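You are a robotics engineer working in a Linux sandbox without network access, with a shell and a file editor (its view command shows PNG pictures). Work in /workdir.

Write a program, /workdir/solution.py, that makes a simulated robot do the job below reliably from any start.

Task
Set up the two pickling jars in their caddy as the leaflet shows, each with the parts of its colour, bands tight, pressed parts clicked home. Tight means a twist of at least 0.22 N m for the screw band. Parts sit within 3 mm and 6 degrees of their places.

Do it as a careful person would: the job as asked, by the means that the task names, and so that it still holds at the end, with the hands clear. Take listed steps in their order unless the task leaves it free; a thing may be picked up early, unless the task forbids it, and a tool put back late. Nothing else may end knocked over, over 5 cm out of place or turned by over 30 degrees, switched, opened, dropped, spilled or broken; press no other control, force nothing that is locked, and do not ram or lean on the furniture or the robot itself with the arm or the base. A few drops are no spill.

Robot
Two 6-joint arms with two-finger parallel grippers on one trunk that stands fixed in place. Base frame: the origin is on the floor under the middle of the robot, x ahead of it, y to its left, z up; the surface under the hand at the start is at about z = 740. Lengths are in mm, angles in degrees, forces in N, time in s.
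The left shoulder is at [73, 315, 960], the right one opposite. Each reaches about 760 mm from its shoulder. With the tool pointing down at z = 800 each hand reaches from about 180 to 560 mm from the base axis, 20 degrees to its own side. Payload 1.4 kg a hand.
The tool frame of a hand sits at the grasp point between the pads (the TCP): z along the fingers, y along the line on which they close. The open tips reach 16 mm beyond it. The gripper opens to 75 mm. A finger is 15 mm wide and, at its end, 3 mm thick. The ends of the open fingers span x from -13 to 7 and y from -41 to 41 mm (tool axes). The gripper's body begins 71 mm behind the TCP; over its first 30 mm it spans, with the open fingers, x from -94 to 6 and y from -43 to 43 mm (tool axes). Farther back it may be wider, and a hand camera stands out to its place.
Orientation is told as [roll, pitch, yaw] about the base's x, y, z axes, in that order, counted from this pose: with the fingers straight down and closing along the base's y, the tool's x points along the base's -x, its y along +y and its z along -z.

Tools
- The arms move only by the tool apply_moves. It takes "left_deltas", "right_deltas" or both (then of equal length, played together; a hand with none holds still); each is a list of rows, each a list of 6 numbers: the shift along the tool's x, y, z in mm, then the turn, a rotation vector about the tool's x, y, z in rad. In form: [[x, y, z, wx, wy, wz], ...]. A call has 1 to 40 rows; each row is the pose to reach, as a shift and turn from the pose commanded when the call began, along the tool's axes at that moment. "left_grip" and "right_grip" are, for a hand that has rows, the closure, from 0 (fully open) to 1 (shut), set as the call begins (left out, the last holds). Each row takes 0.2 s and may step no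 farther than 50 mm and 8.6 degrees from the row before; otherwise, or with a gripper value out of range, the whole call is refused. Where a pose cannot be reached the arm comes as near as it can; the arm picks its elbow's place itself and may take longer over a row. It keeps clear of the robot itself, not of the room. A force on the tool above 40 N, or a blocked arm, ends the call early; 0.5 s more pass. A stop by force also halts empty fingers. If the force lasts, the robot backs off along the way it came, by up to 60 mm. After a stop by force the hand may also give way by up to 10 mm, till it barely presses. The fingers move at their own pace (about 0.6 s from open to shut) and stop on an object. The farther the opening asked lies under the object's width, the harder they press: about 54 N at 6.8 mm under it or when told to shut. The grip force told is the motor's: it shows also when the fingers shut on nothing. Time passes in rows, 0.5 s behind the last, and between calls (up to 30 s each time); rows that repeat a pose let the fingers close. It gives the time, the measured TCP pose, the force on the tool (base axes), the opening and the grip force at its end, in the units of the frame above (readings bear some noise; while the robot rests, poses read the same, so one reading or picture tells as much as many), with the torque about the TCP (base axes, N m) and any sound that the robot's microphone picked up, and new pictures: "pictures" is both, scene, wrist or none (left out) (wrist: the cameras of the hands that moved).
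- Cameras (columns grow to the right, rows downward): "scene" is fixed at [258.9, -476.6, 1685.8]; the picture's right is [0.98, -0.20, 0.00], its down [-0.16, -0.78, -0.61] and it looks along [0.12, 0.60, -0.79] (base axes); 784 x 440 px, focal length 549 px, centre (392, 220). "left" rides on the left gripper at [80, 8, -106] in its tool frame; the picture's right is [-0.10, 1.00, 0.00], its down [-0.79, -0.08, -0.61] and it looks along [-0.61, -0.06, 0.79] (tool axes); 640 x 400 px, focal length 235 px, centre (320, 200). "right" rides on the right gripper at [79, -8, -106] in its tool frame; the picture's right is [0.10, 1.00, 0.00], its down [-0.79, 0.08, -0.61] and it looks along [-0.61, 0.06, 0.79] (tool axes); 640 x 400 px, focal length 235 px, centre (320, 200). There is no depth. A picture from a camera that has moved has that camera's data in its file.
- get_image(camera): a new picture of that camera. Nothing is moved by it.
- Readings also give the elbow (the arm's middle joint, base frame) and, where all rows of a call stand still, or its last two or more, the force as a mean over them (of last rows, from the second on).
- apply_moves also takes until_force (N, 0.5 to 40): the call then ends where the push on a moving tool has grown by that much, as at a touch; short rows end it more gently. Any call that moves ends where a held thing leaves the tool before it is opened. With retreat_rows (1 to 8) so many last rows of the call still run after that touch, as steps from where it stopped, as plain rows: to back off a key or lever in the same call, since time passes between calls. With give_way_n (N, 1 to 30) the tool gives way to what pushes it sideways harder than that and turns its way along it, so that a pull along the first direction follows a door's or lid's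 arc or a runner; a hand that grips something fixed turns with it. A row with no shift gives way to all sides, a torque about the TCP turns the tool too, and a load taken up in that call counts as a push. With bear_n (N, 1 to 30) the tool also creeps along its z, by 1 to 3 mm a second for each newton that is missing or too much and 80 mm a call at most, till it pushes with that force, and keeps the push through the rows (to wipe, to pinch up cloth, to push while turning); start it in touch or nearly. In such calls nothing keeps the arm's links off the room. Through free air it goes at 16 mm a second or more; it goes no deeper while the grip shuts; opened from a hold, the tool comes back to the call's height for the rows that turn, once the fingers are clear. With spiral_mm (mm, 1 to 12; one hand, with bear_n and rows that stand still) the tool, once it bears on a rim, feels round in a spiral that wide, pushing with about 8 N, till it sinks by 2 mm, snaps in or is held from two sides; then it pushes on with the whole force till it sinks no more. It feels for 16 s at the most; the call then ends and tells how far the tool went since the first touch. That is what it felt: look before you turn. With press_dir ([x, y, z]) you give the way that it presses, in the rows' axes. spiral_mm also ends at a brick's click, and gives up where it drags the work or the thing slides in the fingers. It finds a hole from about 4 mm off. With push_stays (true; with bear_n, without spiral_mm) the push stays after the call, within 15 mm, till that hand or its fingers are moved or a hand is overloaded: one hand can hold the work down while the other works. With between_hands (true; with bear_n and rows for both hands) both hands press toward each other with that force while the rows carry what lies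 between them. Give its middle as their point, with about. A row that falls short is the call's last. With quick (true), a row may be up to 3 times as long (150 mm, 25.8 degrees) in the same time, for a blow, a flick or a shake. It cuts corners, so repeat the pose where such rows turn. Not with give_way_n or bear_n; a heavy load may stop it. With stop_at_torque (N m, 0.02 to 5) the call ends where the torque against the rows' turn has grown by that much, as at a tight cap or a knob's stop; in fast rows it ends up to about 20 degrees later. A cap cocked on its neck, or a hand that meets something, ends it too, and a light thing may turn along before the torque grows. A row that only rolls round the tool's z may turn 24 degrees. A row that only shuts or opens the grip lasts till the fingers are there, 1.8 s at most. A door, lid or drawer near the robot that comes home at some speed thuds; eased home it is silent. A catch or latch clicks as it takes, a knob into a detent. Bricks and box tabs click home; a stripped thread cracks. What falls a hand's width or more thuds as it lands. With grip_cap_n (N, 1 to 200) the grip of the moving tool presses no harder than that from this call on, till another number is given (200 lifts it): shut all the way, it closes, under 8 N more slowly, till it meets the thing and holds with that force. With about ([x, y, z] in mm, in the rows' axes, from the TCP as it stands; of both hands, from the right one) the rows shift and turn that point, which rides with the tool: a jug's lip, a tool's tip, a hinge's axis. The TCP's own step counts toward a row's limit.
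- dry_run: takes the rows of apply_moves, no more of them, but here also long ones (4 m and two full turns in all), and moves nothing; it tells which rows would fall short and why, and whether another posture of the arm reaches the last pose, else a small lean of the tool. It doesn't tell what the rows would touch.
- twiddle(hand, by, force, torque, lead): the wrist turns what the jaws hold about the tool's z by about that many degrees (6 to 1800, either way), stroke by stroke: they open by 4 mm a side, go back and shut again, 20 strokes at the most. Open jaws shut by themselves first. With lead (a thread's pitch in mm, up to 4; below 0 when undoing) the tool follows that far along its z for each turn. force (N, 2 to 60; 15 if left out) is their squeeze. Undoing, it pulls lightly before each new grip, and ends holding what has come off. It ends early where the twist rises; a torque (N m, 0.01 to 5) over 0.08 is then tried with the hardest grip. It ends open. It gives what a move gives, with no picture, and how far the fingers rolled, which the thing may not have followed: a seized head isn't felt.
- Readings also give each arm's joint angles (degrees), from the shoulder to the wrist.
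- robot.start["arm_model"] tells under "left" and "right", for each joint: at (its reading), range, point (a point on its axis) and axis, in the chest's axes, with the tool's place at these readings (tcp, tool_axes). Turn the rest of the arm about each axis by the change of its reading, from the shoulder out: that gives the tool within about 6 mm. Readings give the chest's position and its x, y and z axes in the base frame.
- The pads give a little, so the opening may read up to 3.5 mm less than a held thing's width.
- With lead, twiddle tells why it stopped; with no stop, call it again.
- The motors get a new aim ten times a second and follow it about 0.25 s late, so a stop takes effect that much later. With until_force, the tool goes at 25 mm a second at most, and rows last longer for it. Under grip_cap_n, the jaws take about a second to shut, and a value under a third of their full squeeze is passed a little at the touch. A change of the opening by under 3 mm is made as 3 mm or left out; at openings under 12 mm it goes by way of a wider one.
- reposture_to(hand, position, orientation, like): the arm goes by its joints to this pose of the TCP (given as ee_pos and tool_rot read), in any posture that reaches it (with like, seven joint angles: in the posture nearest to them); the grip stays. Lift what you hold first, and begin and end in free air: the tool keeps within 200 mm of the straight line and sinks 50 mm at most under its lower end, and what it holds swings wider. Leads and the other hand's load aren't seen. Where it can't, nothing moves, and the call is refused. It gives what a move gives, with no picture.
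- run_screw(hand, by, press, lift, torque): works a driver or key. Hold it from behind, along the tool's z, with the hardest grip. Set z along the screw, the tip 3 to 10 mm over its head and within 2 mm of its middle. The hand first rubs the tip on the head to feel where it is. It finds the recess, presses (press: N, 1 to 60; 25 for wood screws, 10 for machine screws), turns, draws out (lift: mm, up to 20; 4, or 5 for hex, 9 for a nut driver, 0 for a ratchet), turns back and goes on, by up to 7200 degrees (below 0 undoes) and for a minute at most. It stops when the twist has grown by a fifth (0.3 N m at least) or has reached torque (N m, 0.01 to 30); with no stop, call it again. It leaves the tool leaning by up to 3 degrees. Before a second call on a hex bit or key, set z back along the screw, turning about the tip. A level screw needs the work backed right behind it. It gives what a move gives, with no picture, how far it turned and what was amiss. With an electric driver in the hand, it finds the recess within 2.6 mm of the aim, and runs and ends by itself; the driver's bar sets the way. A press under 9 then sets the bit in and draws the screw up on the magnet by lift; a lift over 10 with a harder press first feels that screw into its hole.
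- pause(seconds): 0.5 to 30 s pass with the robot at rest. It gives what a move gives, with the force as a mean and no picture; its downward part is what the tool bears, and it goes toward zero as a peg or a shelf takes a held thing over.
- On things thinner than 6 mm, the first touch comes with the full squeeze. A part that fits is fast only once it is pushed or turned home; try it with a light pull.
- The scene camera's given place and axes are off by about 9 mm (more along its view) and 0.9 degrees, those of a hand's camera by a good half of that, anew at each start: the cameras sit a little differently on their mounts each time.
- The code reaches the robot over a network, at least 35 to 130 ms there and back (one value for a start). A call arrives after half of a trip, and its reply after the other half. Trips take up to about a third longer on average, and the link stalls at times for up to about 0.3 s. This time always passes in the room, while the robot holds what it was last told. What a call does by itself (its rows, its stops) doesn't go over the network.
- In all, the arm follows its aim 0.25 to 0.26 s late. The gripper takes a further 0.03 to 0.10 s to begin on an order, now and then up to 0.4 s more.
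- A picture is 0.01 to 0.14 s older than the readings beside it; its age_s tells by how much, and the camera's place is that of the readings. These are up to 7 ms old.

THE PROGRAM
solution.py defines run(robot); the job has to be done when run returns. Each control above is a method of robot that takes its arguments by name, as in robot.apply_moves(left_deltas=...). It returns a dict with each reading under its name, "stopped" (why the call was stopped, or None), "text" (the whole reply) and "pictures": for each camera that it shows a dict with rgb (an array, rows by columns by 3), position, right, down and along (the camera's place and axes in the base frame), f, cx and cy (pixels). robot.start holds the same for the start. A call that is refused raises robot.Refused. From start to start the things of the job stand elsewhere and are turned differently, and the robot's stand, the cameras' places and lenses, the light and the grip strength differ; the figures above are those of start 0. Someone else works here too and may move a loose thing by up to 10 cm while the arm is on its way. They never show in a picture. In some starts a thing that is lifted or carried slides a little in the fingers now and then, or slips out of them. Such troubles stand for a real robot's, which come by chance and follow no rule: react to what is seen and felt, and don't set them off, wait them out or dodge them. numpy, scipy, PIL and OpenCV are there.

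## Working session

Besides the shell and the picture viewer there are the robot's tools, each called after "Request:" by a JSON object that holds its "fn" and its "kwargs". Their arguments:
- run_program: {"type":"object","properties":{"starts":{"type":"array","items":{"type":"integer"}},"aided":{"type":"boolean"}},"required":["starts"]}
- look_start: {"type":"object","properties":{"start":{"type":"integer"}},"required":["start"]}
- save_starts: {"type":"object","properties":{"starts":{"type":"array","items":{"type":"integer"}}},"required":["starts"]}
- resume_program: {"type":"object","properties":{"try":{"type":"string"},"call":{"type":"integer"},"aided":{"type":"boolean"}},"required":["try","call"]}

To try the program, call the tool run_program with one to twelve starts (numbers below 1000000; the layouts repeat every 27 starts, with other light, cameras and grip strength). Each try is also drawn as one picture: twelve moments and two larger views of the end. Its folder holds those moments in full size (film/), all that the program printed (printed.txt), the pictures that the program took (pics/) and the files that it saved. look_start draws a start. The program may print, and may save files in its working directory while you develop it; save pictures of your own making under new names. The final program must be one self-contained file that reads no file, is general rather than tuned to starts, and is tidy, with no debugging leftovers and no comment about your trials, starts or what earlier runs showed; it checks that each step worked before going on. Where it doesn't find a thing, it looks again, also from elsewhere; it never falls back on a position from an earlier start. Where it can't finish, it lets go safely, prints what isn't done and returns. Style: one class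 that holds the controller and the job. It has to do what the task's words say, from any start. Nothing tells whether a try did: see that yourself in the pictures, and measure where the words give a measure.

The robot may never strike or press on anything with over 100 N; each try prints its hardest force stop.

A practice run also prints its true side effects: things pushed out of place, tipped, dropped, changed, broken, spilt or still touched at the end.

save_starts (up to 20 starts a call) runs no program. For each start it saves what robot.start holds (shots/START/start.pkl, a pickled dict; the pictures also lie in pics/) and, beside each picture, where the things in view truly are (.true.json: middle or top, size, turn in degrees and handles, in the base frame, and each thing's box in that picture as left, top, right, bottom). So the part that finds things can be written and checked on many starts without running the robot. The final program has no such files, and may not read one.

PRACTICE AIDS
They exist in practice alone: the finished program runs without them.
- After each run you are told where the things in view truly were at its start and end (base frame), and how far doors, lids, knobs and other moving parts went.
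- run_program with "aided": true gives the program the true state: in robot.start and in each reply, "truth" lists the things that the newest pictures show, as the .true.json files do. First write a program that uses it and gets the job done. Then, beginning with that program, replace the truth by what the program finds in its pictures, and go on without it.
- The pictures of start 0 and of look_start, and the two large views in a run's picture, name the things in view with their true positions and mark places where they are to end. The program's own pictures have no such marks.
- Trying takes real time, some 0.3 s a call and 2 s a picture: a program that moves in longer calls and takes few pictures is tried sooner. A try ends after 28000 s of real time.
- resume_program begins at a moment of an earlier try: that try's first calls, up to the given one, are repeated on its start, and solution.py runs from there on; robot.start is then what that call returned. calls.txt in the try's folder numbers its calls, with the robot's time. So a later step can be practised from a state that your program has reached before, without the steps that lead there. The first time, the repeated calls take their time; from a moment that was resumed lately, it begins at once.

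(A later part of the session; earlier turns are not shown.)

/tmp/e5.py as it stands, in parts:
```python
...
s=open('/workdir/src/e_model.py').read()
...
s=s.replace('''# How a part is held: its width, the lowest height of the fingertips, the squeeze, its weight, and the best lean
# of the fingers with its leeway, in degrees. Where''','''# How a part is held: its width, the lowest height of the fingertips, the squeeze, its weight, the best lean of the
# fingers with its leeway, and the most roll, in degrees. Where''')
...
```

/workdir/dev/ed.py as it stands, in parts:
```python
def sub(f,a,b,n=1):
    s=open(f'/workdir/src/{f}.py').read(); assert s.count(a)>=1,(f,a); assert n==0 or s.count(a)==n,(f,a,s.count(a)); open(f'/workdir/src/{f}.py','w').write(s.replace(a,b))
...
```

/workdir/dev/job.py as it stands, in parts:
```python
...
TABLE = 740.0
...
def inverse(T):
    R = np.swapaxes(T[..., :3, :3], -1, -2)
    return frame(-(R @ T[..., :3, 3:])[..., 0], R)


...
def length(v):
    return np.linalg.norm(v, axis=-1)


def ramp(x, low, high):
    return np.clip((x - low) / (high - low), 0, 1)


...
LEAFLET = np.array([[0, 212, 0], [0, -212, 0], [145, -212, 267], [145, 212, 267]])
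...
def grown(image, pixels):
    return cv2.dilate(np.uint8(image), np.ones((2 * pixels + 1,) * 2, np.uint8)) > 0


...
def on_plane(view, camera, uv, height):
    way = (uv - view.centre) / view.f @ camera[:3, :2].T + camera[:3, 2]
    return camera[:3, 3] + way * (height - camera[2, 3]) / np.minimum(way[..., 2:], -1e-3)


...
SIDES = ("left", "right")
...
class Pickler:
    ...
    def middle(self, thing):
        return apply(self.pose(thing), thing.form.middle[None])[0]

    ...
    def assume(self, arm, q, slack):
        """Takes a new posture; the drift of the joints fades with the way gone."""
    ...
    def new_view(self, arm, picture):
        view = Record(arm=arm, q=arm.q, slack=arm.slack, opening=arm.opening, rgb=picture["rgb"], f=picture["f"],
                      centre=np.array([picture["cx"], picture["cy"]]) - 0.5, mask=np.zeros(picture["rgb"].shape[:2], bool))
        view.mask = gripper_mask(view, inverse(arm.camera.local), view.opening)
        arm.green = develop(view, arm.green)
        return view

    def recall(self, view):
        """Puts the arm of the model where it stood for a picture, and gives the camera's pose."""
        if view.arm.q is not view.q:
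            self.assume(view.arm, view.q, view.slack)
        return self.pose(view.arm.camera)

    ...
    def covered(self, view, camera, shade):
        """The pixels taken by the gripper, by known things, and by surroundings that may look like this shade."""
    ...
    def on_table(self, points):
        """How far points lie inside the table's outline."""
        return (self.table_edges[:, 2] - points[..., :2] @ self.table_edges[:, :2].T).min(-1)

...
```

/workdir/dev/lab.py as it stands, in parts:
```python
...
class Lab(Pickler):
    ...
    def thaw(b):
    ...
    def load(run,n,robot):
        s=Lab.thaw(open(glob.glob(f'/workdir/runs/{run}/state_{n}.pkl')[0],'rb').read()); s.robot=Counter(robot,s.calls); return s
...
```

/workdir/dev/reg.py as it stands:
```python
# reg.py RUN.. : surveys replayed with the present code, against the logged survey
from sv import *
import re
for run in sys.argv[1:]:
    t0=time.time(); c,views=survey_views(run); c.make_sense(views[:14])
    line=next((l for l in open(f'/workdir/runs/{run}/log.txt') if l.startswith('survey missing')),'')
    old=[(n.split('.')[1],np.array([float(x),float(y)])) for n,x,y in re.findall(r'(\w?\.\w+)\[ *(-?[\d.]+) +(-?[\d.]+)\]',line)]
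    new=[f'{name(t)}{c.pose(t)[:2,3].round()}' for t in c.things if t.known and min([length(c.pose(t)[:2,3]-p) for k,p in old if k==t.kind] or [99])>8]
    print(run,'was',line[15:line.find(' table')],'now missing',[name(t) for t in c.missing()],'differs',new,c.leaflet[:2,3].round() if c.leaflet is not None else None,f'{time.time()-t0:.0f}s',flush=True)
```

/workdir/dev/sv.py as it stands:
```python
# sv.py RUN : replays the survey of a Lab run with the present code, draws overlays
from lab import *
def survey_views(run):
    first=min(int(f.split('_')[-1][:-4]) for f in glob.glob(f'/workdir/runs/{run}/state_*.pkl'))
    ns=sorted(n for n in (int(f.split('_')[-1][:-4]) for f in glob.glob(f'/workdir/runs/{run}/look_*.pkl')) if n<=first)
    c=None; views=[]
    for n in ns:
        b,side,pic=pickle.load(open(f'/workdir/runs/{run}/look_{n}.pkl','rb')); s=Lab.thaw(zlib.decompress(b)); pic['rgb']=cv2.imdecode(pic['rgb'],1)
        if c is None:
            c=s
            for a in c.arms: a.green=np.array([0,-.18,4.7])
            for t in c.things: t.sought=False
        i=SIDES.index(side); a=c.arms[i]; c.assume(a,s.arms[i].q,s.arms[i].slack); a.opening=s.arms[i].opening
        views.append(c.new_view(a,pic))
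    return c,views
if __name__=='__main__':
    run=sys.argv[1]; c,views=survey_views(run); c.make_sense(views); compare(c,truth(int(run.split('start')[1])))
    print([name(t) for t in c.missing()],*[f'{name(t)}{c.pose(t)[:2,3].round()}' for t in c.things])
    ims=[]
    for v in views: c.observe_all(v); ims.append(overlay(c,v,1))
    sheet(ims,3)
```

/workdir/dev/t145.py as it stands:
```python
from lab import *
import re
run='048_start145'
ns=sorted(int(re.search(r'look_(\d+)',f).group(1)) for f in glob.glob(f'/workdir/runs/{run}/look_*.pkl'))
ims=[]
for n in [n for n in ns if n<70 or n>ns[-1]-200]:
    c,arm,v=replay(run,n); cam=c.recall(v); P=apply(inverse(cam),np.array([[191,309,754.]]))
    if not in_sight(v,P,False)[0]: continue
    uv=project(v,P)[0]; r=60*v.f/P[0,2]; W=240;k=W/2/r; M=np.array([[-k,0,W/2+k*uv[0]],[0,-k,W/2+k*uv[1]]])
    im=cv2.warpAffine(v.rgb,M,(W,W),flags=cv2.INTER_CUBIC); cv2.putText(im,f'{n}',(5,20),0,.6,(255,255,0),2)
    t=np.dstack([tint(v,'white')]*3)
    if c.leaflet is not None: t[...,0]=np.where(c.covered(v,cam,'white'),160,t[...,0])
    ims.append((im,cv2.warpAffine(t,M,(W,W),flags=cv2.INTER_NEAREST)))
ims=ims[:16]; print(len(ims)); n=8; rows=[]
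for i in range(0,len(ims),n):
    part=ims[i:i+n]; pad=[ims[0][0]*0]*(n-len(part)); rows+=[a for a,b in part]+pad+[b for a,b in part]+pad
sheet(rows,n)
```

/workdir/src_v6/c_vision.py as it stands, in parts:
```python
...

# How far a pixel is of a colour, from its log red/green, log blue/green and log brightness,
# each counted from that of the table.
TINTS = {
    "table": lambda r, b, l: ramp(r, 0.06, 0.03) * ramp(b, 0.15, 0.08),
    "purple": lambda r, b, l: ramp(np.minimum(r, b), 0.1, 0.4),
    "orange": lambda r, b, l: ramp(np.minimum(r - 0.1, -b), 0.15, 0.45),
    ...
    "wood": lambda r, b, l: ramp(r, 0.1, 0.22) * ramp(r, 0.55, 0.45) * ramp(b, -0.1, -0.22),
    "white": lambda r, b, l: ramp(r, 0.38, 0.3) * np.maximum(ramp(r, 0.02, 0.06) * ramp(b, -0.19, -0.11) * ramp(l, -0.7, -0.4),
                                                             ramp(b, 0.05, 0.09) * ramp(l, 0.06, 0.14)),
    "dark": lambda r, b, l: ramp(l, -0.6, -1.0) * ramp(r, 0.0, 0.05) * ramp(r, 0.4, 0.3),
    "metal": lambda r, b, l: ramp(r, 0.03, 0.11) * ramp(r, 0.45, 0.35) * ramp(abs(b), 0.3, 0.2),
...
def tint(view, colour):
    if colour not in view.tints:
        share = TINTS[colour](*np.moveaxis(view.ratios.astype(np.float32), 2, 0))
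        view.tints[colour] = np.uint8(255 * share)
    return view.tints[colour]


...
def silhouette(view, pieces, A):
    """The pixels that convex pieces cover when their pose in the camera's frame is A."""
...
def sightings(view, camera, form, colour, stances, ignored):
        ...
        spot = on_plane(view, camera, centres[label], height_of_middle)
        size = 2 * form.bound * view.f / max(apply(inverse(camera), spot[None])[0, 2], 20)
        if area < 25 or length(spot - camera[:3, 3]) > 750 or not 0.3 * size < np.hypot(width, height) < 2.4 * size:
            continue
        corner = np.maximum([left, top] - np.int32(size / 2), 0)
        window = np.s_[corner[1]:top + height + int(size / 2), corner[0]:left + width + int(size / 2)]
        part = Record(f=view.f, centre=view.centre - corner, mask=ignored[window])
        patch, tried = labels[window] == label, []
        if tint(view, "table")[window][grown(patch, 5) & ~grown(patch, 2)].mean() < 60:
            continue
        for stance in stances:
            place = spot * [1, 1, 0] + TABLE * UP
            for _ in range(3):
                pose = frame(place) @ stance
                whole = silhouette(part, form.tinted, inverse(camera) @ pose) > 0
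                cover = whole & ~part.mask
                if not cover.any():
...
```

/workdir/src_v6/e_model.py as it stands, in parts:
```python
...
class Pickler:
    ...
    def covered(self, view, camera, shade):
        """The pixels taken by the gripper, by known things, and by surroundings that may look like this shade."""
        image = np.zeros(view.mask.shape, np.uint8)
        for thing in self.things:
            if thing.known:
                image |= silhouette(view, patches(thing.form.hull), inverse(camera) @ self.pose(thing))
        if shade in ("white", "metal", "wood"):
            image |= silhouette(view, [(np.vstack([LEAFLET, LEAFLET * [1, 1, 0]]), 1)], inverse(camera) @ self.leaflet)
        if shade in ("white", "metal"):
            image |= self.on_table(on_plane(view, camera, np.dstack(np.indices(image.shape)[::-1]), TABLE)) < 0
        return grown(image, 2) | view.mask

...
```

```bash
cd /workdir; cat src/g_plan.py
```

```text
    # ------------------------------------------------------------ planning

    @contextmanager
    def foreseen(self, thing):
        """Shows the model as it will be at a part's turn, with the earlier parts in their seats."""
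        earlier = [(t, t.parent, t.local) for t in self.order[:self.order.index(thing)] if not t.done]
        for other, *_ in earlier:
            other.parent, other.local = self.seat_of(other)
        try:
            yield
        finally:
            for other, parent, local in earlier:
                other.parent, other.local = parent, local

    def grasp_kinds(self, thing):
        """The tool's poses in a part's frame at which the pads hold it, and the leeway of their lean."""
        part = PARTS[thing.kind]
        sideways = thing.upset or part.tilts[0] > 0 and thing.parent is not self.seat_of(thing)[0]
        pitches = np.radians(np.arange(*(-180, 180) if thing.righting else (-130, 131) if sideways else (-60, 46), 5))
        yaws = np.radians(np.arange(0, 360, 15 if thing.form.turns else 360))
        kinds = hand_pose(pad_height(thing, pitches)[:, None] * UP, yaws[:, None], pitches)
        return kinds.reshape(-1, 4, 4), 45 if sideways else part.leeway

    def grasps(self, thing, pose, kinds, support, leeway, awkward=False):
        """For each arm and each kind of grasp of a part at a pose: its cost, and the tool's best pose for it.

        Awkward grasps are searched more finely, and may have one finger lower than the other.
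        """
        part, on_end = PARTS[thing.kind], abs(pose[2, 2]) > 0.97
        yaws = np.radians(np.arange(0, 360, 360 if thing.form.turns else 180 if not on_end else 5 if awkward else 15))
        most = awkward * (part.roll if on_end else 30)
        yaws, rolls = np.array(list(product(yaws, np.radians(np.arange(-most, most + 1, 10 if on_end else 5))))).T[:, :, None]
        tools = raised(rolled(pose @ standing(yaws) @ kinds, rolls), 7 * abs(rolls) * (not on_end))
        balls = hand_balls(min(thing.width + (10 if support else 16), OPEN))
        rise = part.depth - part.rest + 15 if support else 35
        middle = apply(pose, thing.form.middle[None])
        others = [t for t in self.things if t is not thing and t not in ancestors(support)]
        possible = (tools[..., 2, 2] < 0.1) & ((apply(tools, balls[:, :3])[..., 2] - balls[:, 3]).min(-1) > TABLE - 0.5)
        cost = np.full((2,) + possible.shape, np.inf)
        for arm, row in zip(self.arms, cost):
            fits = possible & (joint_margin(arm.geometry, joints_for(arm.geometry, tools)) > -0.05)
            q = self.joints_to(arm, raised(tools[fits], np.array([[0], [rise / 2], [rise]])))
            margin = np.degrees(joint_margin(arm.geometry, q).min(0))
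            fits[fits], q, margin = margin > 8, q[:, margin > 8], margin[margin > 8]
            if fits.any():
                gap = self.clearance(arm, q, balls, [thing], [None] + ancestors(support), True, 8 * awkward).min(0)
                rays = (apply(tools[fits], arm.camera.local[None, :3, 3]) - middle) * np.linspace(0.15, 0.7, 7)[:, None]
                row[fits] = np.where(gap > 3, 0, np.inf) + (
                    8 * ramp(gap, 20, 0) ** 2 + 6 * ramp(margin, 30, 6) ** 2 + ((lean(tools[fits]) - part.lean) / leeway) ** 2
                    + (q[0, :, 5] / 1.6) ** 2 + (q[0, :, 4] / 0.6) ** 2 + 3 * ramp(self.room(middle + rays, others).min(1), 6, 0)
                    + sum(3 * np.exp(-(length(q[2] - goal) / 0.4) ** 2) for goal in arm.shunned))
        cost += (rolls / 0.2) ** 2
        if support:
            cost += 12 * ramp(lean(tools), 15, 35) + 12 * (thing.kind == "bell") * ramp(lean(tools), -25, -55)
        if thing.kind == "band" and support:
            cost += sum(np.minimum(np.roll(cost, step, axis=1), 20) for step in (-2, -1, 1, 2)) / 8
        return Record(cost=cost.min(1).ravel(), tools=tools[cost.argmin(1), np.arange(len(kinds))].reshape(-1, 4, 4))

    def free_spots(self, thing):
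        """Poses on the table, well apart, at which a part could be set down; a fallen one may be let go askew."""
        form, tilts = thing.form, PARTS[thing.kind].tilts
        cells = MAP[::2, ::2].reshape(-1, 3)
        cells = cells[(self.on_table(cells) > 55) & (cells[:, 0] > 230) & (cells[:, 0] < 560) & (abs(cells[:, 1]) < 560)]
        room = self.room(cells + 8 * UP, [t for t in self.things if t is not thing], 120.0) - form.bound
        spots = []
        for cell, free in sorted(zip(cells, room), key=lambda pair: -min(pair[1], 45) + abs(pair[0][0] - 380) / 20):
            if free > 12 - form.height / 4 and all(length(cell - spot) > 70 for spot in spots):
                spots.append(cell)
        if thing.upset:
            spots = sorted(spots[:12], key=lambda spot: length(spot - self.middle(thing)))[:5]
            steady = np.degrees(np.arctan2(form.hull[0].r[0], 0.65 * form.height))
            tilts = [t for t in tilts if t < 180] + [share * steady for share in (0.3, 0.6, 0.85) if tilts[0] == 0]
            tilts += [100, 180] * int(tilt(self.pose(thing)) > 160)
        yaws = heading(self.pose(self.caddy)[:3, 0]) + np.radians(np.arange(0, 360, 30))
        return [frame(spot) @ stand for spot in spots for t in tilts[:None if thing.upset else 1]
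                for stand in resting(thing.kind, t, yaws[:None if t % 180 or form.turns else 1])]

    def plan(self, thing, away=False):
        """The next leg of a part's way: to its seat, or to a spot on the table, for a new grasp or to put it away."""
        part, pose, (support, seat) = PARTS[thing.kind], self.pose(thing), self.seat_of(thing)
        held = thing.parent in self.arms
        if not held:
            thing.righting = thing.upset and (tilt(pose) > 100 or 2 * thing.form.radius > part.width + 1)
            thing.width = 2 * thing.form.radius if thing.righting else part.width
        fresh, leeway = self.grasp_kinds(thing)

        def options(kinds, spots):
            return [self.grasps(thing, self.pose(support) @ seat, kinds, support, leeway)] + [
                self.grasps(thing, spot, kinds, None, leeway) for spot in spots]

        def onward(spots):
            with self.foreseen(thing):
                costs = np.array([end.cost for end in options(fresh, spots)])
            legs = np.array([(costs + row).min(1) for row in costs]) + RELAY
            best = legs[0, 1:] + (np.inf if thing.righting else 0)
            if thing.upset:
                askew = np.array([abs(tilt(spot) - part.tilts[0]) for spot in spots])
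                righted = askew < min(part.tilts[1] - part.tilts[0], 90) - 1
                best = np.where(righted, RELAY * (1 + askew / 30), np.minimum(best, 2 * HOPELESS + askew / 10))
            for _ in range(1 + thing.upset):
                best = np.minimum(best, (legs[1:, 1:] + best).min(1, initial=np.inf))
            return list(np.minimum(best, HOPELESS if away and not thing.upset else np.inf))

        if held:
            kinds = inverse(thing.local)[None]
            kinds = kinds if thing.form.turns else standing(np.pi / 2 - heading(kinds[0, :3, 1])) @ kinds
            start = Record(cost=np.array([0 if arm.held is thing else np.inf for arm in self.arms]), tools=[pose] * 2)
        else:
            kinds, start = fresh, self.grasps(thing, pose, fresh, thing.parent, leeway)
            if start.cost.min() > RELAY and thing.parent is None:
                start = self.grasps(thing, pose, fresh, None, leeway, awkward=True)
        ends, spots, rest = options(kinds, []), [], [np.inf if away or thing.righting else 0]
        reached = np.isfinite(start.cost).any()
        if reached and (start.cost + ends[0].cost).min() + rest[0] > RELAY + 2 and (away or not self.seated(thing)):
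            spots = self.free_spots(thing)
            ends, rest = options(kinds, spots), rest + onward(spots)
        total = np.array([start.cost + end.cost + more for end, more in zip(ends, rest)])
        index, way = np.unravel_index(total.argmin(), total.shape)
        return Record(arm=self.arms[2 * way // total.shape[1]], grasp=inverse(pose) @ start.tools[way], reached=reached,
                      spot=spots[index - 1] if index else None, tool=ends[index].tools[way], cost=total[index, way])

    def plan_drag(self, thing):
        """How the shut fingers, hooked over a part's far rim or into a band, can draw it to where it can be gripped."""
        pose, (kinds, leeway) = self.pose(thing), self.grasp_kinds(thing)
        body, others = apply(pose, corners(thing.form)), [t for t in self.things if t is not thing]
        foot = self.middle(thing) * [1, 1, 0]
        yaws, pitches, rolls = np.radians(list(product((-20, 0, 20), range(-65, -19, 5), range(-105, 106, 15)))).T
        best = Record(cost=np.inf)
        for arm, aside, far in product(self.arms, np.radians(range(-45, 46, 15)), (30, 45, 60)):
            way = heading(foot - arm.geometry.points[0]) + aside
            ahead = spin(2, way)[:, 0]
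            rim = body[(body @ (ahead + 2 * UP)).argmax()]
            rim = foot + rim[2] * UP + ahead * (-thing.form.solids[-1].r[-1] if thing.kind == "band" else (rim - foot) @ ahead)
            slopes = frame(rim, spin(2, way + yaws) @ spin(1, pitches) @ DOWN)
            tools, shift = slopes @ frame(HOOK, spin(2, rolls)) @ frame(-TIP), -far * ahead
            q = self.joints_to(arm, frame([30 * UP, 0 * UP, shift / 2, shift, shift + 30 * UP])[:, None] @ tools)
            margin = np.degrees(joint_margin(arm.geometry, q).min(0))
            fits = margin > 6
            if fits.any() and self.room(body + np.linspace(0.2, 1, 5)[:, None, None] * shift, others).min() > 6:
                gap = self.clearance(arm, q[:, fits], hand_balls(0), [thing], [None], alone=True).min(0)
                cost = (np.where(gap > 4, 8 * ramp(gap, 20, 0) ** 2, np.inf) + 6 * ramp(margin[fits], 30, 6) ** 2
                        + (6 * pitches ** 2 + 3 * np.cos(rolls) ** 2 + 12 * yaws ** 2)[fits] + far / 20 + 2 * aside ** 2
                        + min(self.grasps(thing, frame(shift) @ pose, kinds, None, leeway).cost.min(), HOPELESS))
                if cost.min() < best.cost:
                    best = Record(cost=cost.min(), arm=arm, shift=shift, touch=inverse(pose) @ tools[fits][cost.argmin()])
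        return best

    def barred(self, thing):
        """Whether a part had better be fetched now, because it will be hard to get at when its turn comes."""
        with self.foreseen(thing):
            later = self.plan(thing)
        return not later.reached or later.cost > 2 * RELAY + 2 and min(later.cost - 2, HOPELESS) > self.plan(thing, True).cost

    def inspect(self, point, eyes, appeal=None):
        """Looks at a point with a free hand, from a place that appeals and is apart from the earlier ones in eyes."""
        choices = []
        for arm in self.arms:
            yaws, pitches, ranges = np.array(list(product(range(-75, 76, 25), range(-45, 16, 15), (200, 240, 300, 400)))).T
            R = spin(2, heading(point - arm.geometry.points[0]) + np.radians(yaws)) @ spin(1, np.radians(pitches)) @ DOWN
            places = point - ranges[:, None] * (R @ [-0.3, 0, 0.95])
            tools = frame(places, R) @ frame(-arm.camera.local[:3, 3])
            q = self.joints_to(arm, tools)
            fits = (joint_margin(arm.geometry, q) > 0.15) & (self.clearance(arm, q, hand_balls(OPEN), alone=True) > 35)
            blind = self.room(point + (places - point)[:, None] * np.linspace(0.25, 0.7, 7)[:, None], self.things).min(1) < 3
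            choices += [(min([200, *(length(eye - other) for other in eyes)]) / 150 - far / 400 + 0.2 * (arm is self.active)
                         + (appeal(eye) if appeal else 2 * (eye - point)[2] / far) - hid, arm, tool, eye)
                        for tool, eye, far, hid in zip(tools[fits], places[fits], ranges[fits], blind[fits]) if not arm.held]
        if not choices:
            return self.look(self.active)
        _, arm, tool, eye = max(choices, key=lambda choice: choice[0])
        eyes.append(eye)
        self.travel(arm, tool)
        return self.look(arm)
```

```bash
cd /workdir; cat src/h_work.py
```

```text
    # ------------------------------------------------------------ taking

    def hold(self, arm, thing):
        """Makes a thing ride with the tool in the model, with its axis midway between the pads."""
        local, rates = self.relative(arm, thing)
        rows = rates @ self.covariance
        self.covariance[thing.slot], self.covariance[:, thing.slot] = rows, rows.T
        to_thing, skew = adjoint(inverse(local) @ frame(PAD)), abs(np.degrees(local[1, 2]))
        self.covariance[thing.slot, thing.slot] = rows @ rates.T + to_thing @ doubt((0.4, 2, 0.4), (2 + skew, 1, 1)) @ to_thing.T
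        thing.parent, thing.local, thing.snags, thing.clearest, arm.held = arm, local, 0, 0, thing
        thing.loose = to_thing @ doubt((3, 0, 3), (skew / 2, 5, 0)) @ to_thing.T
        sideways = local[1, :3]
        points = np.array([[0, 0, apply(inverse(local), PAD[None])[0, 2] + z] for z in (-18, 18)])
        rates = np.c_[[sideways] * 2, np.cross(points, sideways)] / 0.25
        self.correct(arm, thing, Record(A=local, H=rates.T @ rates, b=-rates.T @ apply(local, points)[:, 1] / 0.25))

    def sight(self, arm, thing):
        """Takes a picture that must not belie a thing's place."""
        if not self.confirm(self.look(arm), thing):
            raise Mishap("it isn't seen where it was")

    def close_on(self, arm, thing, grasp):
        """Brings the pads to their place on a part, and shuts them."""
        self.settle(arm, self.pose(thing) @ grasp, 1.0, 0.9, 6)
        self.grip(arm, 0, PARTS[thing.kind].squeeze)
        if not -8 < arm.opening - thing.width < 3:
            thing.misses += 1
            self.suspect_fall(thing)
            raise Mishap("the fingers missed it")
        self.hold(arm, thing)

    def pick(self, arm, thing, grasp):
        """Comes down on a part from above and grips it."""
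        planned, opening = self.pose(thing) @ grasp, min(thing.width + (10 if thing.parent else 16), OPEN)
        self.send(arm, [arm.command] * 2, opening)
        self.travel(arm, raised(planned, 35))
        self.sight(arm, thing)
        tool = self.pose(thing) @ grasp
        q = self.joints_to(arm, raised(tool, np.array([0, 15, 30])))
        gap = self.clearance(arm, q, hand_balls(opening), [thing], [None] + ancestors(thing.parent), credit=8).min()
        if gap < 1 or length(pose_to_step(inverse(planned) @ tool) / [15, 15, 15, 0.3, 0.3, 0.3]) > 1:
            raise Mishap("things stand otherwise than planned")
        self.settle(arm, raised(tool, 30), 3, 10)
        self.glide(arm, raised(tool, 5))
        self.sight(arm, thing)
        self.close_on(arm, thing, grasp)
        arm.taken_at = self.pose(arm)

    def drag(self, thing):
        """Draws a part that no grasp reaches nearer, with the shut fingertips bearing on it."""
        leg = self.plan_drag(thing)
        if np.isinf(leg.cost):
            raise DeadEnd("it is out of reach")
        arm, planned = leg.arm, self.pose(thing) @ leg.touch
        self.grip(arm, 0)
        self.travel(arm, raised(planned, 35))
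        self.sight(arm, thing)
        if length((self.pose(thing) @ leg.touch - planned)[:3, 3]) > 15:
            raise Mishap("things stand otherwise than planned")
        self.settle(arm, raised(self.pose(thing) @ leg.touch, 14), 2, 3)
        self.sight(arm, thing)
        self.settle(arm, self.pose(thing) @ leg.touch, 2.5, 2.5, 2)
        arm.load = (0.5 if thing.kind == "band" else 1.5) * UP
        self.send(arm, np.linspace(arm.command, arm.q - self.yielding(arm, arm.load), 4)[1:])
        self.glide(arm, frame(leg.shift) @ self.pose(arm), 6)
        arm.load = np.zeros(3)
        self.relax(arm)
        self.put_on_table(thing, frame(0.9 * leg.shift) @ self.pose(thing), 6, 5)
        self.glide(arm, raised(self.pose(arm), 35))
        self.grip(arm, 30)
        self.sight(arm, thing)

    def lift(self, arm, rise):
        arm.load = -PARTS[arm.held.kind].weight * UP
        self.glide(arm, raised(self.pose(arm), rise))
        self.sight(arm, arm.held)

    # ------------------------------------------------------------ placing

    def seat_of(self, thing):
        """The thing that a part belongs on, and its pose there."""
        part = PARTS[thing.kind]
        support = next(t for t in self.things if t.kind == part.on and (t is self.caddy or t.jar == thing.jar))
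        return support, frame((POCKETS[thing.jar] if thing.kind == "jar" else 0, 0, part.height))

    def offset(self, thing):
        """A part's pose, counted from its seat."""
        support, seat = self.seat_of(thing)
        return inverse(self.pose(support) @ seat) @ self.pose(thing)

    def seated(self, thing):
        """Whether a part is in its seat, though perhaps not yet pressed or screwed home."""
        T, part = self.offset(thing), PARTS[thing.kind]
        aside = length(apply(T, thing.form.middle[None])[0, :2])
        if thing.kind in FASTENED or thing.kind == "bell" and thing.parent not in self.arms:
            return thing.fast or thing.threaded or aside < 6.5 and -5 < T[2, 3] < part.stays and tilt(T) < 11
        return (aside < (2.8 if part.push else 2.3) and -4 < T[2, 3] < (part.stays if thing.parent in self.arms else 2.8)
                and tilt(T) < 5.5 and not (thing.form.turns and T[0, 0] < np.cos(0.1)))

    def aim(self, arm, seat, planned):
        """The tool's pose that brings the held thing to a seat; a round thing is turned as planned."""
        local = arm.held.local
        if not arm.held.form.turns:
            R = (inverse(seat) @ planned @ local)[:3, :3]
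            seat = seat @ standing(np.arctan2(R[1, 0] - R[0, 1], R[0, 0] + R[1, 1]))
        return seat @ inverse(local)

    def pushing(self, arm, force, twist=0.0):
        """The command that presses the held thing down where it is."""
        return arm.q + self.yielding(arm, -force * UP, self.middle(arm.held), twist)

    def relax(self, arm):
        """Takes the command back to where the arm is, so that it presses on nothing."""
        self.send(arm, np.linspace(arm.command, arm.q, 4)[1:])

    def jostle(self, thing):
        """Takes into the model that work on a part may have shifted its jar in the pocket, and the caddy."""
        for other in ancestors(self.seat_of(thing)[0]):
            shift, turn = {"jar": (0.4, 0.8), "caddy": (0.3, 0.1)}.get(other.kind, (0, 0))
            self.covariance[other.slot, other.slot] += doubt((shift, shift, 0), (0, 0, turn))

    def bear(self, arm, force):
        """Lets the held thing sink under a light push."""
        lead = self.pushing(arm, force) - arm.q
        goal = arm.q + lead * min(MOST_LEAD / length(lead), 1)
        self.send(arm, [*np.linspace(arm.command, goal, 4)[1:], goal, goal])
        self.relax(arm)

    def let_go(self, arm, spare):
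        thing, arm.held, arm.load = arm.held, None, np.zeros(3)
        self.grip(arm, min(thing.width + spare, OPEN))

    def set_down(self, arm, spot, planned):
        """Sets the held part on a free spot of the table."""
        thing = arm.held
        self.travel(arm, raised(self.aim(arm, spot, planned), 25))
        self.confirm(self.look(arm), thing)
        self.settle(arm, raised(self.aim(arm, spot, planned), 6), 3, 3)
        self.settle(arm, raised(self.aim(arm, spot, planned), -0.5), 3, 1.5, 2)
        self.bear(arm, 1)
        self.put_on_table(thing, frame((self.pose(thing) - spot)[:3, 3] * [1, 1, 0]) @ spot, 2, 5)
        thing.upset = abs(tilt(spot) - PARTS[thing.kind].tilts[0]) > 1
        self.let_go(arm, 16)
        self.withdraw(arm)
        if thing.upset:
            self.lose(thing)
        else:
            self.sight(arm, thing)

    def put_back(self, arm):
        """Lets go of a part that can be taken nowhere else, at the place where it was gripped."""
        thing = arm.held
        lowest = apply(arm.taken_at @ thing.local, corners(thing.form))[:, 2].min()
        tool = raised(arm.taken_at, max(TABLE - lowest, 0) + 2)
        self.travel(arm, raised(tool, 35))
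        self.glide(arm, tool)
        self.lose(thing)
        self.let_go(arm, 16)
        self.withdraw(arm)

    def insert(self, arm, planned):
        """Lines the held part up over the mouth of its seat and lowers it in."""
        thing, part = arm.held, PARTS[arm.held.kind]
        support, seat = self.seat_of(thing)

        def over(height, aside=np.zeros(2)):
            return self.aim(arm, self.pose(support) @ seat @ frame([*aside, height]), planned)

        def line_up(height, aside=np.zeros(2)):
            for _ in range(4):
                self.settle(arm, over(height, aside), 0.7, 1.5)
                self.sight(arm, thing)
                if length(self.offset(thing)[:2, 3] - aside) < 0.9:
                    break

        def sink(height, aside):
            self.glide(arm, over(height, aside), 5)
            for force in (3,) if thing.kind in LOOSE else (3, 6):
                if self.offset(thing)[2, 3] > height + 3:
                    self.bear(arm, force)
                    self.jostle(thing)
            return self.offset(thing)[2, 3] < height + 3

        before = self.pose(support)[:3, 3]
        self.travel(arm, over(part.depth + 18))
        view = self.look(arm)
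        if not self.confirm(view, self.caddy) or length(self.pose(support)[:3, 3] - before) > 15:
            raise Mishap("its seat isn't where it was")
        if not self.confirm(view, thing):
            raise Mishap("it isn't seen between the fingers")
        for attempt in range(5):
            aside = 1.3 * (attempt > 1) * spin(2, 2.1 * attempt)[:2, 0]
            self.settle(arm, over(part.depth + 9), 2, 4)
            line_up(part.depth + 3.5, aside)
            rest, balls = part.rest, hand_balls(arm.opening)
            if thing.kind == "bell":
                P = apply(inverse(thing.local), balls[:, :3])
                rest = part.depth + 4.5 - (P[:, 2] - balls[:, 3])[length(P[:, :2]) - balls[:, 3] < 25].min(initial=30)
            steps = np.linspace(max(part.depth - 8, rest), rest, 1 + int(part.depth - rest) // 10)
            if all(sink(height, aside) for height in steps):
                if part.push:
                    self.bear(arm, part.push)
                elif thing.kind in LOOSE:
                    eye = (inverse(self.pose(support)) @ self.pose(arm.camera))[:2, 3]
                    line_up(rest, -0.8 * (thing.kind == "bell") * eye / length(eye))
                return
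        raise Mishap("it doesn't go in")

    def leave(self, arm):
        """Lets go of a part in its seat, and looks how it sits."""
        thing = arm.held
        (support, seat), T = self.seat_of(thing), self.offset(thing)
        height = np.clip(T[2, 3], 0, PARTS["band"].rest) if thing.kind == "band" and not thing.fast else 0
        self.attach(thing, support, seat @ frame([*np.clip(T[:2, 3], -1, 1), height], spin(2, heading(T[:3, 0]))),
                    doubt((1, 1, 1.5), (1.5, 1.5, 2 * bool(thing.form.turns))), doubt((3, 3, 5), (5, 5, 0)))
        thing.upset = False
        self.jostle(thing)
        self.let_go(arm, 10)
        self.withdraw(arm)
        self.confirm(self.look(arm), thing)
        thing.misses = int(not thing.seen)

    def pin(self, thing):
        """Takes into the model that a part which is home has only a little play."""
        support, seat = self.seat_of(thing)
        play = 2.0 if thing.kind in LOOSE else 0.7 if thing.kind == "jar" else 0.4
        H = np.linalg.inv(doubt((play, play, 0.3), (0.4, 0.4, 1.5 if thing.form.turns else 1e3)))
        home = seat if thing.form.turns else seat @ standing(heading(self.offset(thing)[:3, 0]))
        self.correct(support, thing, Record(A=home, H=H, b=np.zeros(6)))
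        thing.loose, thing.done = doubt((1, 1, 0), (0, 0, 2)) * (thing.kind == "jar"), True

    # ------------------------------------------------------------ fastening

    def press(self, arm):
        """Presses on the held part, harder each time, until it clicks; a hard push wobbles, in case it binds."""
        self.grip(arm, 0, 45)
        for force in (12, 17, 22, 26, 30):
            ways = spin(2, np.linspace(0, 2 * np.pi, 10 * (force > 22)))[:, :, 0]
            wobble = self.yielding(arm, self.chance.uniform(2, 4) * ways - force * UP, self.middle(arm.held))
            rise, fall = np.linspace(0.2, 1, 5), [1, 1, 0.7, min(8 / force, 0.5)]
            lead = self.pushing(arm, force) - arm.q
            self.send(arm, arm.q + np.vstack([np.outer(rise, lead), wobble, np.outer(fall, lead)]))
            for _ in range(2):
                self.relax(arm)
            if arm.held.fast:
                break

    def swing(self, arm, band, tool, sense):
        """The postures of a tool's turn about a band's axis, as far as the way is clear and the elbow stays bent."""
        support, seat = self.seat_of(band)
        axis = self.pose(support) @ seat
        q = self.joints_to(arm, axis @ standing(sense * np.radians(np.arange(2.5, 101, 2.5))) @ inverse(axis) @ tool)
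        gap = self.clearance(arm, q, hand_balls(OPEN), [band], ancestors(support))
        spare = np.min([joint_margin(arm.geometry, q) - 0.08, q[:, 2] - arm.geometry.limits[2, 0] - 0.35,
                        (gap - 6) / 200, 0.8 - abs(q[:, 4]), 1.8 - abs(q[:, 5])], axis=0)
        return q[np.logical_and.accumulate((spare > 0) | (np.diff(spare, append=-9) > 0.001) & (gap > 2))]

    def grip_anew(self, arm, band):
        """Lets go of the band and takes it farther back, leaning the fingers so that the next stroke is long."""
        def grasp(pitch):
            tool = inverse(self.pose(band)) @ self.pose(arm)
            return hand_pose(pad_height(band, pitch) * UP, heading(tool[:3, 1]) - np.pi / 2, pitch)

        support, seat = self.seat_of(band)
        pitches = np.radians(np.clip(lean(inverse(band.local)) + np.array([0, -6, 6, -12]), -56, 20))
        height = np.clip(self.offset(band)[2, 3], 0, PARTS["band"].rest)
        self.attach(band, support, seat @ frame(height * UP), doubt((0.4, 0.4, 1.5), (1, 1, 0)), doubt((2, 2, 3), 2))
        self.jostle(band)
        self.let_go(arm, OPEN)
        backs, onwards = ([self.swing(arm, band, self.pose(band) @ grasp(pitch), sense) for pitch in pitches] for sense in (1, -1))
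        strokes = np.array([min(len(back) + len(onward), 32) for back, onward in zip(backs, onwards)])
        best = (strokes - 1.5 * np.arange(len(pitches))).argmax()
        if strokes[best] < 8:
            raise Mishap("there is no room to turn it")
        self.follow(arm, [arm.q, *backs[best][::-4][::-1]], 20)
        self.sight(arm, band)
        self.close_on(arm, band, grasp(pitches[best]))

    def tight(self, arm):
        """Twists the held band with a bounded torque, and tells whether it stands up to that."""
        self.grip(arm, 0)
        for turn in range(10):
            goal = self.pushing(arm, 3, -(TIGHT + 0.23) / max(self.pose(arm)[2, 2] ** 2, 0.7))
            self.send(arm, [(arm.command + goal) / 2, goal, goal, goal])
            twist = arm.moment[2]
            if twist > TIGHT or turn > 2 and twist < 0.15:
                break
        self.relax(arm)
        return twist > TIGHT

    def tighten(self, arm):
        """Screws the held band down, stroke by stroke."""
        band = arm.held
        band.threaded = True
        for _ in range(20):
            q = self.swing(arm, band, self.pose(arm), -1)
            if len(q) > 2:
                lead = self.pushing(arm, 3) - arm.q + FRICTION * np.clip(np.diff(q, axis=0, prepend=[arm.q]) / 0.004, -1, 1)
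                self.send(arm, np.linspace(arm.command, arm.q + lead[0], 3)[1:])
                if self.send(arm, q + lead, stop_at_torque=0.15)["stopped"] or arm.moment[2] > 0.15:
                    band.fast = self.tight(arm)
                    if band.fast:
                        return
                    continue
                self.relax(arm)
            self.grip_anew(arm, band)
        raise Mishap("it doesn't get tight")
```

```bash
cd /workdir/dev; cat > t_shade.py <<'E'
from sv import *
import re
np.set_printoptions(linewidth=200,suppress=True)
runs=sorted(os.path.basename(r) for r in glob.glob('/workdir/runs/04[0-38]_*')+glob.glob('/workdir/runs/031_start37'))
for run in runs[::1]:
    try:
        first=min(int(f.split('_')[-1][:-4]) for f in glob.glob(f'/workdir/runs/{run}/state_*.pkl'))
        c=Lab.thaw(open(f'/workdir/runs/{run}/state_{first}.pkl','rb').read())
        ns=sorted(n for n in (int(f.split('_')[-1][:-4]) for f in glob.glob(f'/workdir/runs/{run}/look_*.pkl')) if n<=first)[:14]
    except Exception as e: continue
    T=[];W=[]
    for n in ns:
        b,side,pic=pickle.load(open(f'/workdir/runs/{run}/look_{n}.pkl','rb')); s=Lab.thaw(zlib.decompress(b)); pic['rgb']=cv2.imdecode(pic['rgb'],1)
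        i=SIDES.index(side); a=c.arms[i]; c.assume(a,s.arms[i].q,s.arms[i].slack); a.opening=s.arms[i].opening; a.green=s.arms[i].green
        v=c.new_view(a,pic); cam=c.recall(v)
        P=on_plane(v,cam,np.dstack(np.indices(v.mask.shape)[::-1]),TABLE)
        m=~grown(c.covered(v,cam,'white'),6)&(c.on_table(P)>15)&(P[...,0]>230)&(length(P-cam[:3,3])<500)
        T.append(v.ratios[m][::7].astype(float))
    T=np.vstack(T); out=[]
    for lo,hi in ((-.6,-.35),(-1.0,-.6),(-1.6,-1.0)):
        k=(T[:,2]>lo)&(T[:,2]<=hi)
        out.append(f'{k.mean()*100:4.1f}% r{np.percentile(T[k,0],[10,50,90]).round(2)} b{np.percentile(T[k,1],[10,50,90]).round(2)}' if k.sum()>50 else '-')
    far=max(min(length(c.middle(t)-a.geometry.points[0]) for a in c.arms) for t in c.things if t.known)
    print(run[4:],f'{far:.0f}',*out,flush=True)
E
timeout 560 python3 t_shade.py
```

```text
start37 563 - - -Traceback (most recent call last):
  File "/workdir/dev/t_shade.py", line 19, in <module>
    T=np.vstack(T); out=[]
    return _nx.concatenate(arrs, 0, dtype=dtype, casting=casting)
           ~~~~~~~~~~~~~~~^^^^^^^^^^^^^^^^^^^^^^^^^^^^^^^^^^^^^^^
ValueError: need at least one array to concatenate
```

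```bash
cd /workdir/dev; sed -i 's/    T=np.vstack(T); out=\[\]/    if not T: continue\n    T=np.vstack(T); out=[]/' t_shade.py; timeout 560 python3 t_shade.py
```

```text
start37 563 - - -
start100 598 - - -
start101 660  0.1% r[0.01 0.03 0.04] b[-0.09 -0.07 -0.04]  0.1% r[0.04 0.05 0.06] b[-0.13 -0.1  -0.08] -
start102 604 - - -
start91 559  0.3% r[0.01 0.05 0.79] b[-0.1  -0.03  0.55]  0.3% r[0.03 0.11 0.45] b[-0.15 -0.05  0.29]  0.1% r[0.07 0.29 0.51] b[-0.05  0.06  0.25]
start92 617  0.1% r[0.04 0.06 0.08] b[-0.14 -0.11 -0.06] - -
start93 575  0.4% r[0.02 0.03 0.05] b[-0.14 -0.1  -0.07]  0.2% r[0.04 0.06 0.1 ] b[-0.2  -0.15 -0.12] -
start94 666 - - -
start95 676  1.4% r[0.03 0.14 0.2 ] b[-0.1  -0.02  0.08]  3.3% r[0.1  0.16 0.28] b[-0.23 -0.05  0.01]  4.9% r[0.09 0.16 0.29] b[-0.22 -0.06  0.04]
start96 730 - - -
start97 611  0.1% r[0.   0.02 0.04] b[-0.11 -0.07 -0.04] - -
start98 623 - - -
start99 662  1.1% r[0.04 0.12 0.22] b[-0.12 -0.01  0.05]  4.3% r[0.11 0.16 0.28] b[-0.22 -0.03  0.06]  4.6% r[0.11 0.19 0.36] b[-0.26 -0.06  0.07]
start103 636 - - -
start104 660 - - -
start105 708 - - -
start106 754 - - -
start107 729  0.1% r[0.02 0.04 0.05] b[-0.09 -0.06 -0.05] - -
start108 657 - - -
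start109 654  0.1% r[-0.    0.01  0.03] b[-0.08 -0.06 -0.05] - -
start110 658  0.2% r[0.   0.02 0.04] b[-0.1  -0.07 -0.04] - -
start111 703  0.1% r[0.01 0.03 0.04] b[-0.11 -0.09 -0.06] - -
start112 553  0.2% r[0.01 0.03 0.04] b[-0.1  -0.08 -0.05] - -
start118 561  0.7% r[0.01 0.03 0.06] b[-0.13 -0.09 -0.05]  0.4% r[0.03 0.06 0.09] b[-0.19 -0.14 -0.11] -
start126 654  1.1% r[0.05 0.59 0.64] b[-0.31 -0.24 -0.09]  1.0% r[0.48 0.63 0.71] b[-0.34 -0.27 -0.18]  0.5% r[0.44 0.6  0.77] b[-0.35 -0.26 -0.18]
start113 625  0.2% r[0.02 0.03 0.05] b[-0.1  -0.08 -0.06] - -
start114 680  1.0% r[0.04 0.11 0.21] b[-0.13 -0.03  0.03]  2.5% r[0.08 0.14 0.22] b[-0.24 -0.09  0.04]  2.0% r[0.09 0.18 0.45] b[-0.28 -0.11  0.04]
start115 672  0.1% r[-0.    0.02  0.07] b[-0.13 -0.08 -0.06] - -
start116 707  0.1% r[0.02 0.03 0.05] b[-0.1  -0.08 -0.06] - -
start117 652  0.2% r[0.02 0.04 0.07] b[-0.14 -0.11 -0.07] - -
start119 633 - - -
start120 570  0.4% r[0.02 0.04 0.08] b[-0.16 -0.11 -0.05] - -
start121 669  0.2% r[0.   0.03 0.05] b[-0.09 -0.06 -0.03] - -
start122 673 - - -
start123 731  0.1% r[0.01 0.04 0.06] b[-0.14 -0.09 -0.05] - -
start124 607  0.6% r[0.01 0.03 0.05] b[-0.15 -0.11 -0.08]  0.1% r[0.03 0.05 0.09] b[-0.19 -0.16 -0.13] -
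start145 564  0.7% r[0.01 0.02 0.05] b[-0.13 -0.08 -0.04]  0.4% r[0.03 0.05 0.08] b[-0.19 -0.14 -0.11] -
```

```bash
cd /workdir/dev; cat ../build.sh; cat ed.py; python3 - <<'E'
from ed import *
sub('c_vision.py','''# How far a pixel is of a colour, from its log red/green, log blue/green and log brightness,
# each counted from that of the table.
TINTS = {
    "table": lambda r, b, l: ramp(r, 0.06, 0.03) * ramp(b, 0.15, 0.08),
''','''def unshaded(r, b, l):
    """The colour ratios without the warm cast that shade gives."""
    shade = np.clip(-l, 0, 1.3)
    return r - 0.08 * shade, b + 0.17 * shade, l


def greenness(r, b, l):
    return ramp(r, 0.06, 0.03) * ramp(b, 0.15, 0.08)


def whiteness(r, b, l):
    """White in full light, in deep shade or overexposed."""
    shaded = ramp(l, -1.6, -1.3) * ramp(r, 0.08, 0.12) * ramp(b, 0.1, 0.05)
    plain = ramp(r, 0.02, 0.06) * ramp(b, -0.19, -0.11) * np.maximum(ramp(l, -0.7, -0.4), shaded)
    return ramp(r, 0.38, 0.3) * np.maximum(plain, ramp(b, 0.05, 0.09) * ramp(l, 0.06, 0.14))


# How far a pixel is of a colour, from its log red/green, log blue/green and log brightness,
# each counted from that of the table.
TINTS = {
    "table": greenness,
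    "ground": lambda r, b, l: greenness(*unshaded(r, b, l)),
''')
sub('c_vision.py','''    "white": lambda r, b, l: ramp(r, 0.38, 0.3) * np.maximum(ramp(r, 0.02, 0.06) * ramp(b, -0.19, -0.11) * ramp(l, -0.7, -0.4),
                                                             ramp(b, 0.05, 0.09) * ramp(l, 0.06, 0.14)),
''','''    "white": lambda r, b, l: whiteness(*unshaded(r, b, l)),
''')
sub('c_vision.py','''tint(view, "table")[window]''','''tint(view, "ground")[window]''')
sub('e_model.py','''            image |= silhouette(view, [(np.vstack([LEAFLET, LEAFLET * [1, 1, 0]]), 1)], inverse(camera) @ self.leaflet)
''','''            wedge = np.vstack([LEAFLET, LEAFLET * [1, 1, 0]]) * 1.12
            image |= silhouette(view, [(wedge, 1)], inverse(camera) @ self.leaflet)
''')
E
cd ..; ./build.sh; cd dev; python3 t145.py
```

```text
#!/bin/sh
cat /workdir/src/[a-z]_*.py > /workdir/dev/job.py
def sub(f,a,b,n=1):
    s=open(f'/workdir/src/{f}.py').read(); assert s.count(a)>=1,(f,a); assert n==0 or s.count(a)==n,(f,a,s.count(a)); open(f'/workdir/src/{f}.py','w').write(s.replace(a,b))
def between(f,a,b,new):
    s=open(f'/workdir/src/{f}.py').read(); i=s.index(a); j=s.index(b,i+1) if b else len(s); open(f'/workdir/src/{f}.py','w').write(s[:i]+new+s[j:])
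16Traceback (most recent call last):
  File "<stdin>", line 2, in <module>
  File "/workdir/dev/ed.py", line 2, in sub
    s=open(f'/workdir/src/{f}.py').read(); assert s.count(a)>=1,(f,a); assert n==0 or s.count(a)==n,(f,a,s.count(a)); open(f'/workdir/src/{f}.py','w').write(s.replace(a,b))
      ~~~~^^^^^^^^^^^^^^^^^^^^^^^^
FileNotFoundError: [Errno 2] No such file or directory: '/workdir/src/c_vision.py.py'
```

```bash
cd /workdir/dev; cp job.py job_v6.py; python3 - <<'E'
from ed import *
sub('c_vision','''# How far a pixel is of a colour, from its log red/green, log blue/green and log brightness,
# each counted from that of the table.
TINTS = {
    "table": lambda r, b, l: ramp(r, 0.06, 0.03) * ramp(b, 0.15, 0.08),
''','''def unshaded(r, b, l):
    """The colour ratios without the warm cast that shade gives."""
    shade = np.clip(-l, 0, 1.3)
    return r - 0.08 * shade, b + 0.17 * shade, l


def greenness(r, b, l):
    return ramp(r, 0.06, 0.03) * ramp(b, 0.15, 0.08)


def whiteness(r, b, l):
    """White in full light, in deep shade or overexposed."""
    shaded = ramp(l, -1.6, -1.3) * ramp(r, 0.08, 0.12) * ramp(b, 0.1, 0.05)
    plain = ramp(r, 0.02, 0.06) * ramp(b, -0.19, -0.11) * np.maximum(ramp(l, -0.7, -0.4), shaded)
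    return ramp(r, 0.38, 0.3) * np.maximum(plain, ramp(b, 0.05, 0.09) * ramp(l, 0.06, 0.14))


# How far a pixel is of a colour, from its log red/green, log blue/green and log brightness,
# each counted from that of the table.
TINTS = {
    "table": greenness,
    "ground": lambda r, b, l: greenness(*unshaded(r, b, l)),
''')
sub('c_vision','''    "white": lambda r, b, l: ramp(r, 0.38, 0.3) * np.maximum(ramp(r, 0.02, 0.06) * ramp(b, -0.19, -0.11) * ramp(l, -0.7, -0.4),
                                                             ramp(b, 0.05, 0.09) * ramp(l, 0.06, 0.14)),
''','''    "white": lambda r, b, l: whiteness(*unshaded(r, b, l)),
''')
sub('c_vision','''tint(view, "table")[window]''','''tint(view, "ground")[window]''')
sub('e_model','''            image |= silhouette(view, [(np.vstack([LEAFLET, LEAFLET * [1, 1, 0]]), 1)], inverse(camera) @ self.leaflet)
''','''            wedge = np.vstack([LEAFLET, LEAFLET * [1, 1, 0]]) * 1.12
            image |= silhouette(view, [(wedge, 1)], inverse(camera) @ self.leaflet)
''')
E
cd ..; ./build.sh; cd dev; python3 t145.py; python3 reg.py 048_start145 031_start37
```

```text
16
048_start145 was ['o.weight'] now missing [] differs ['o.weight[192. 313.]'] [619. 136.] 14s
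031_start37 was ['o.weight'] now missing [] differs ['o.weight[190. 316.]'] [619. 141.] 12s
```

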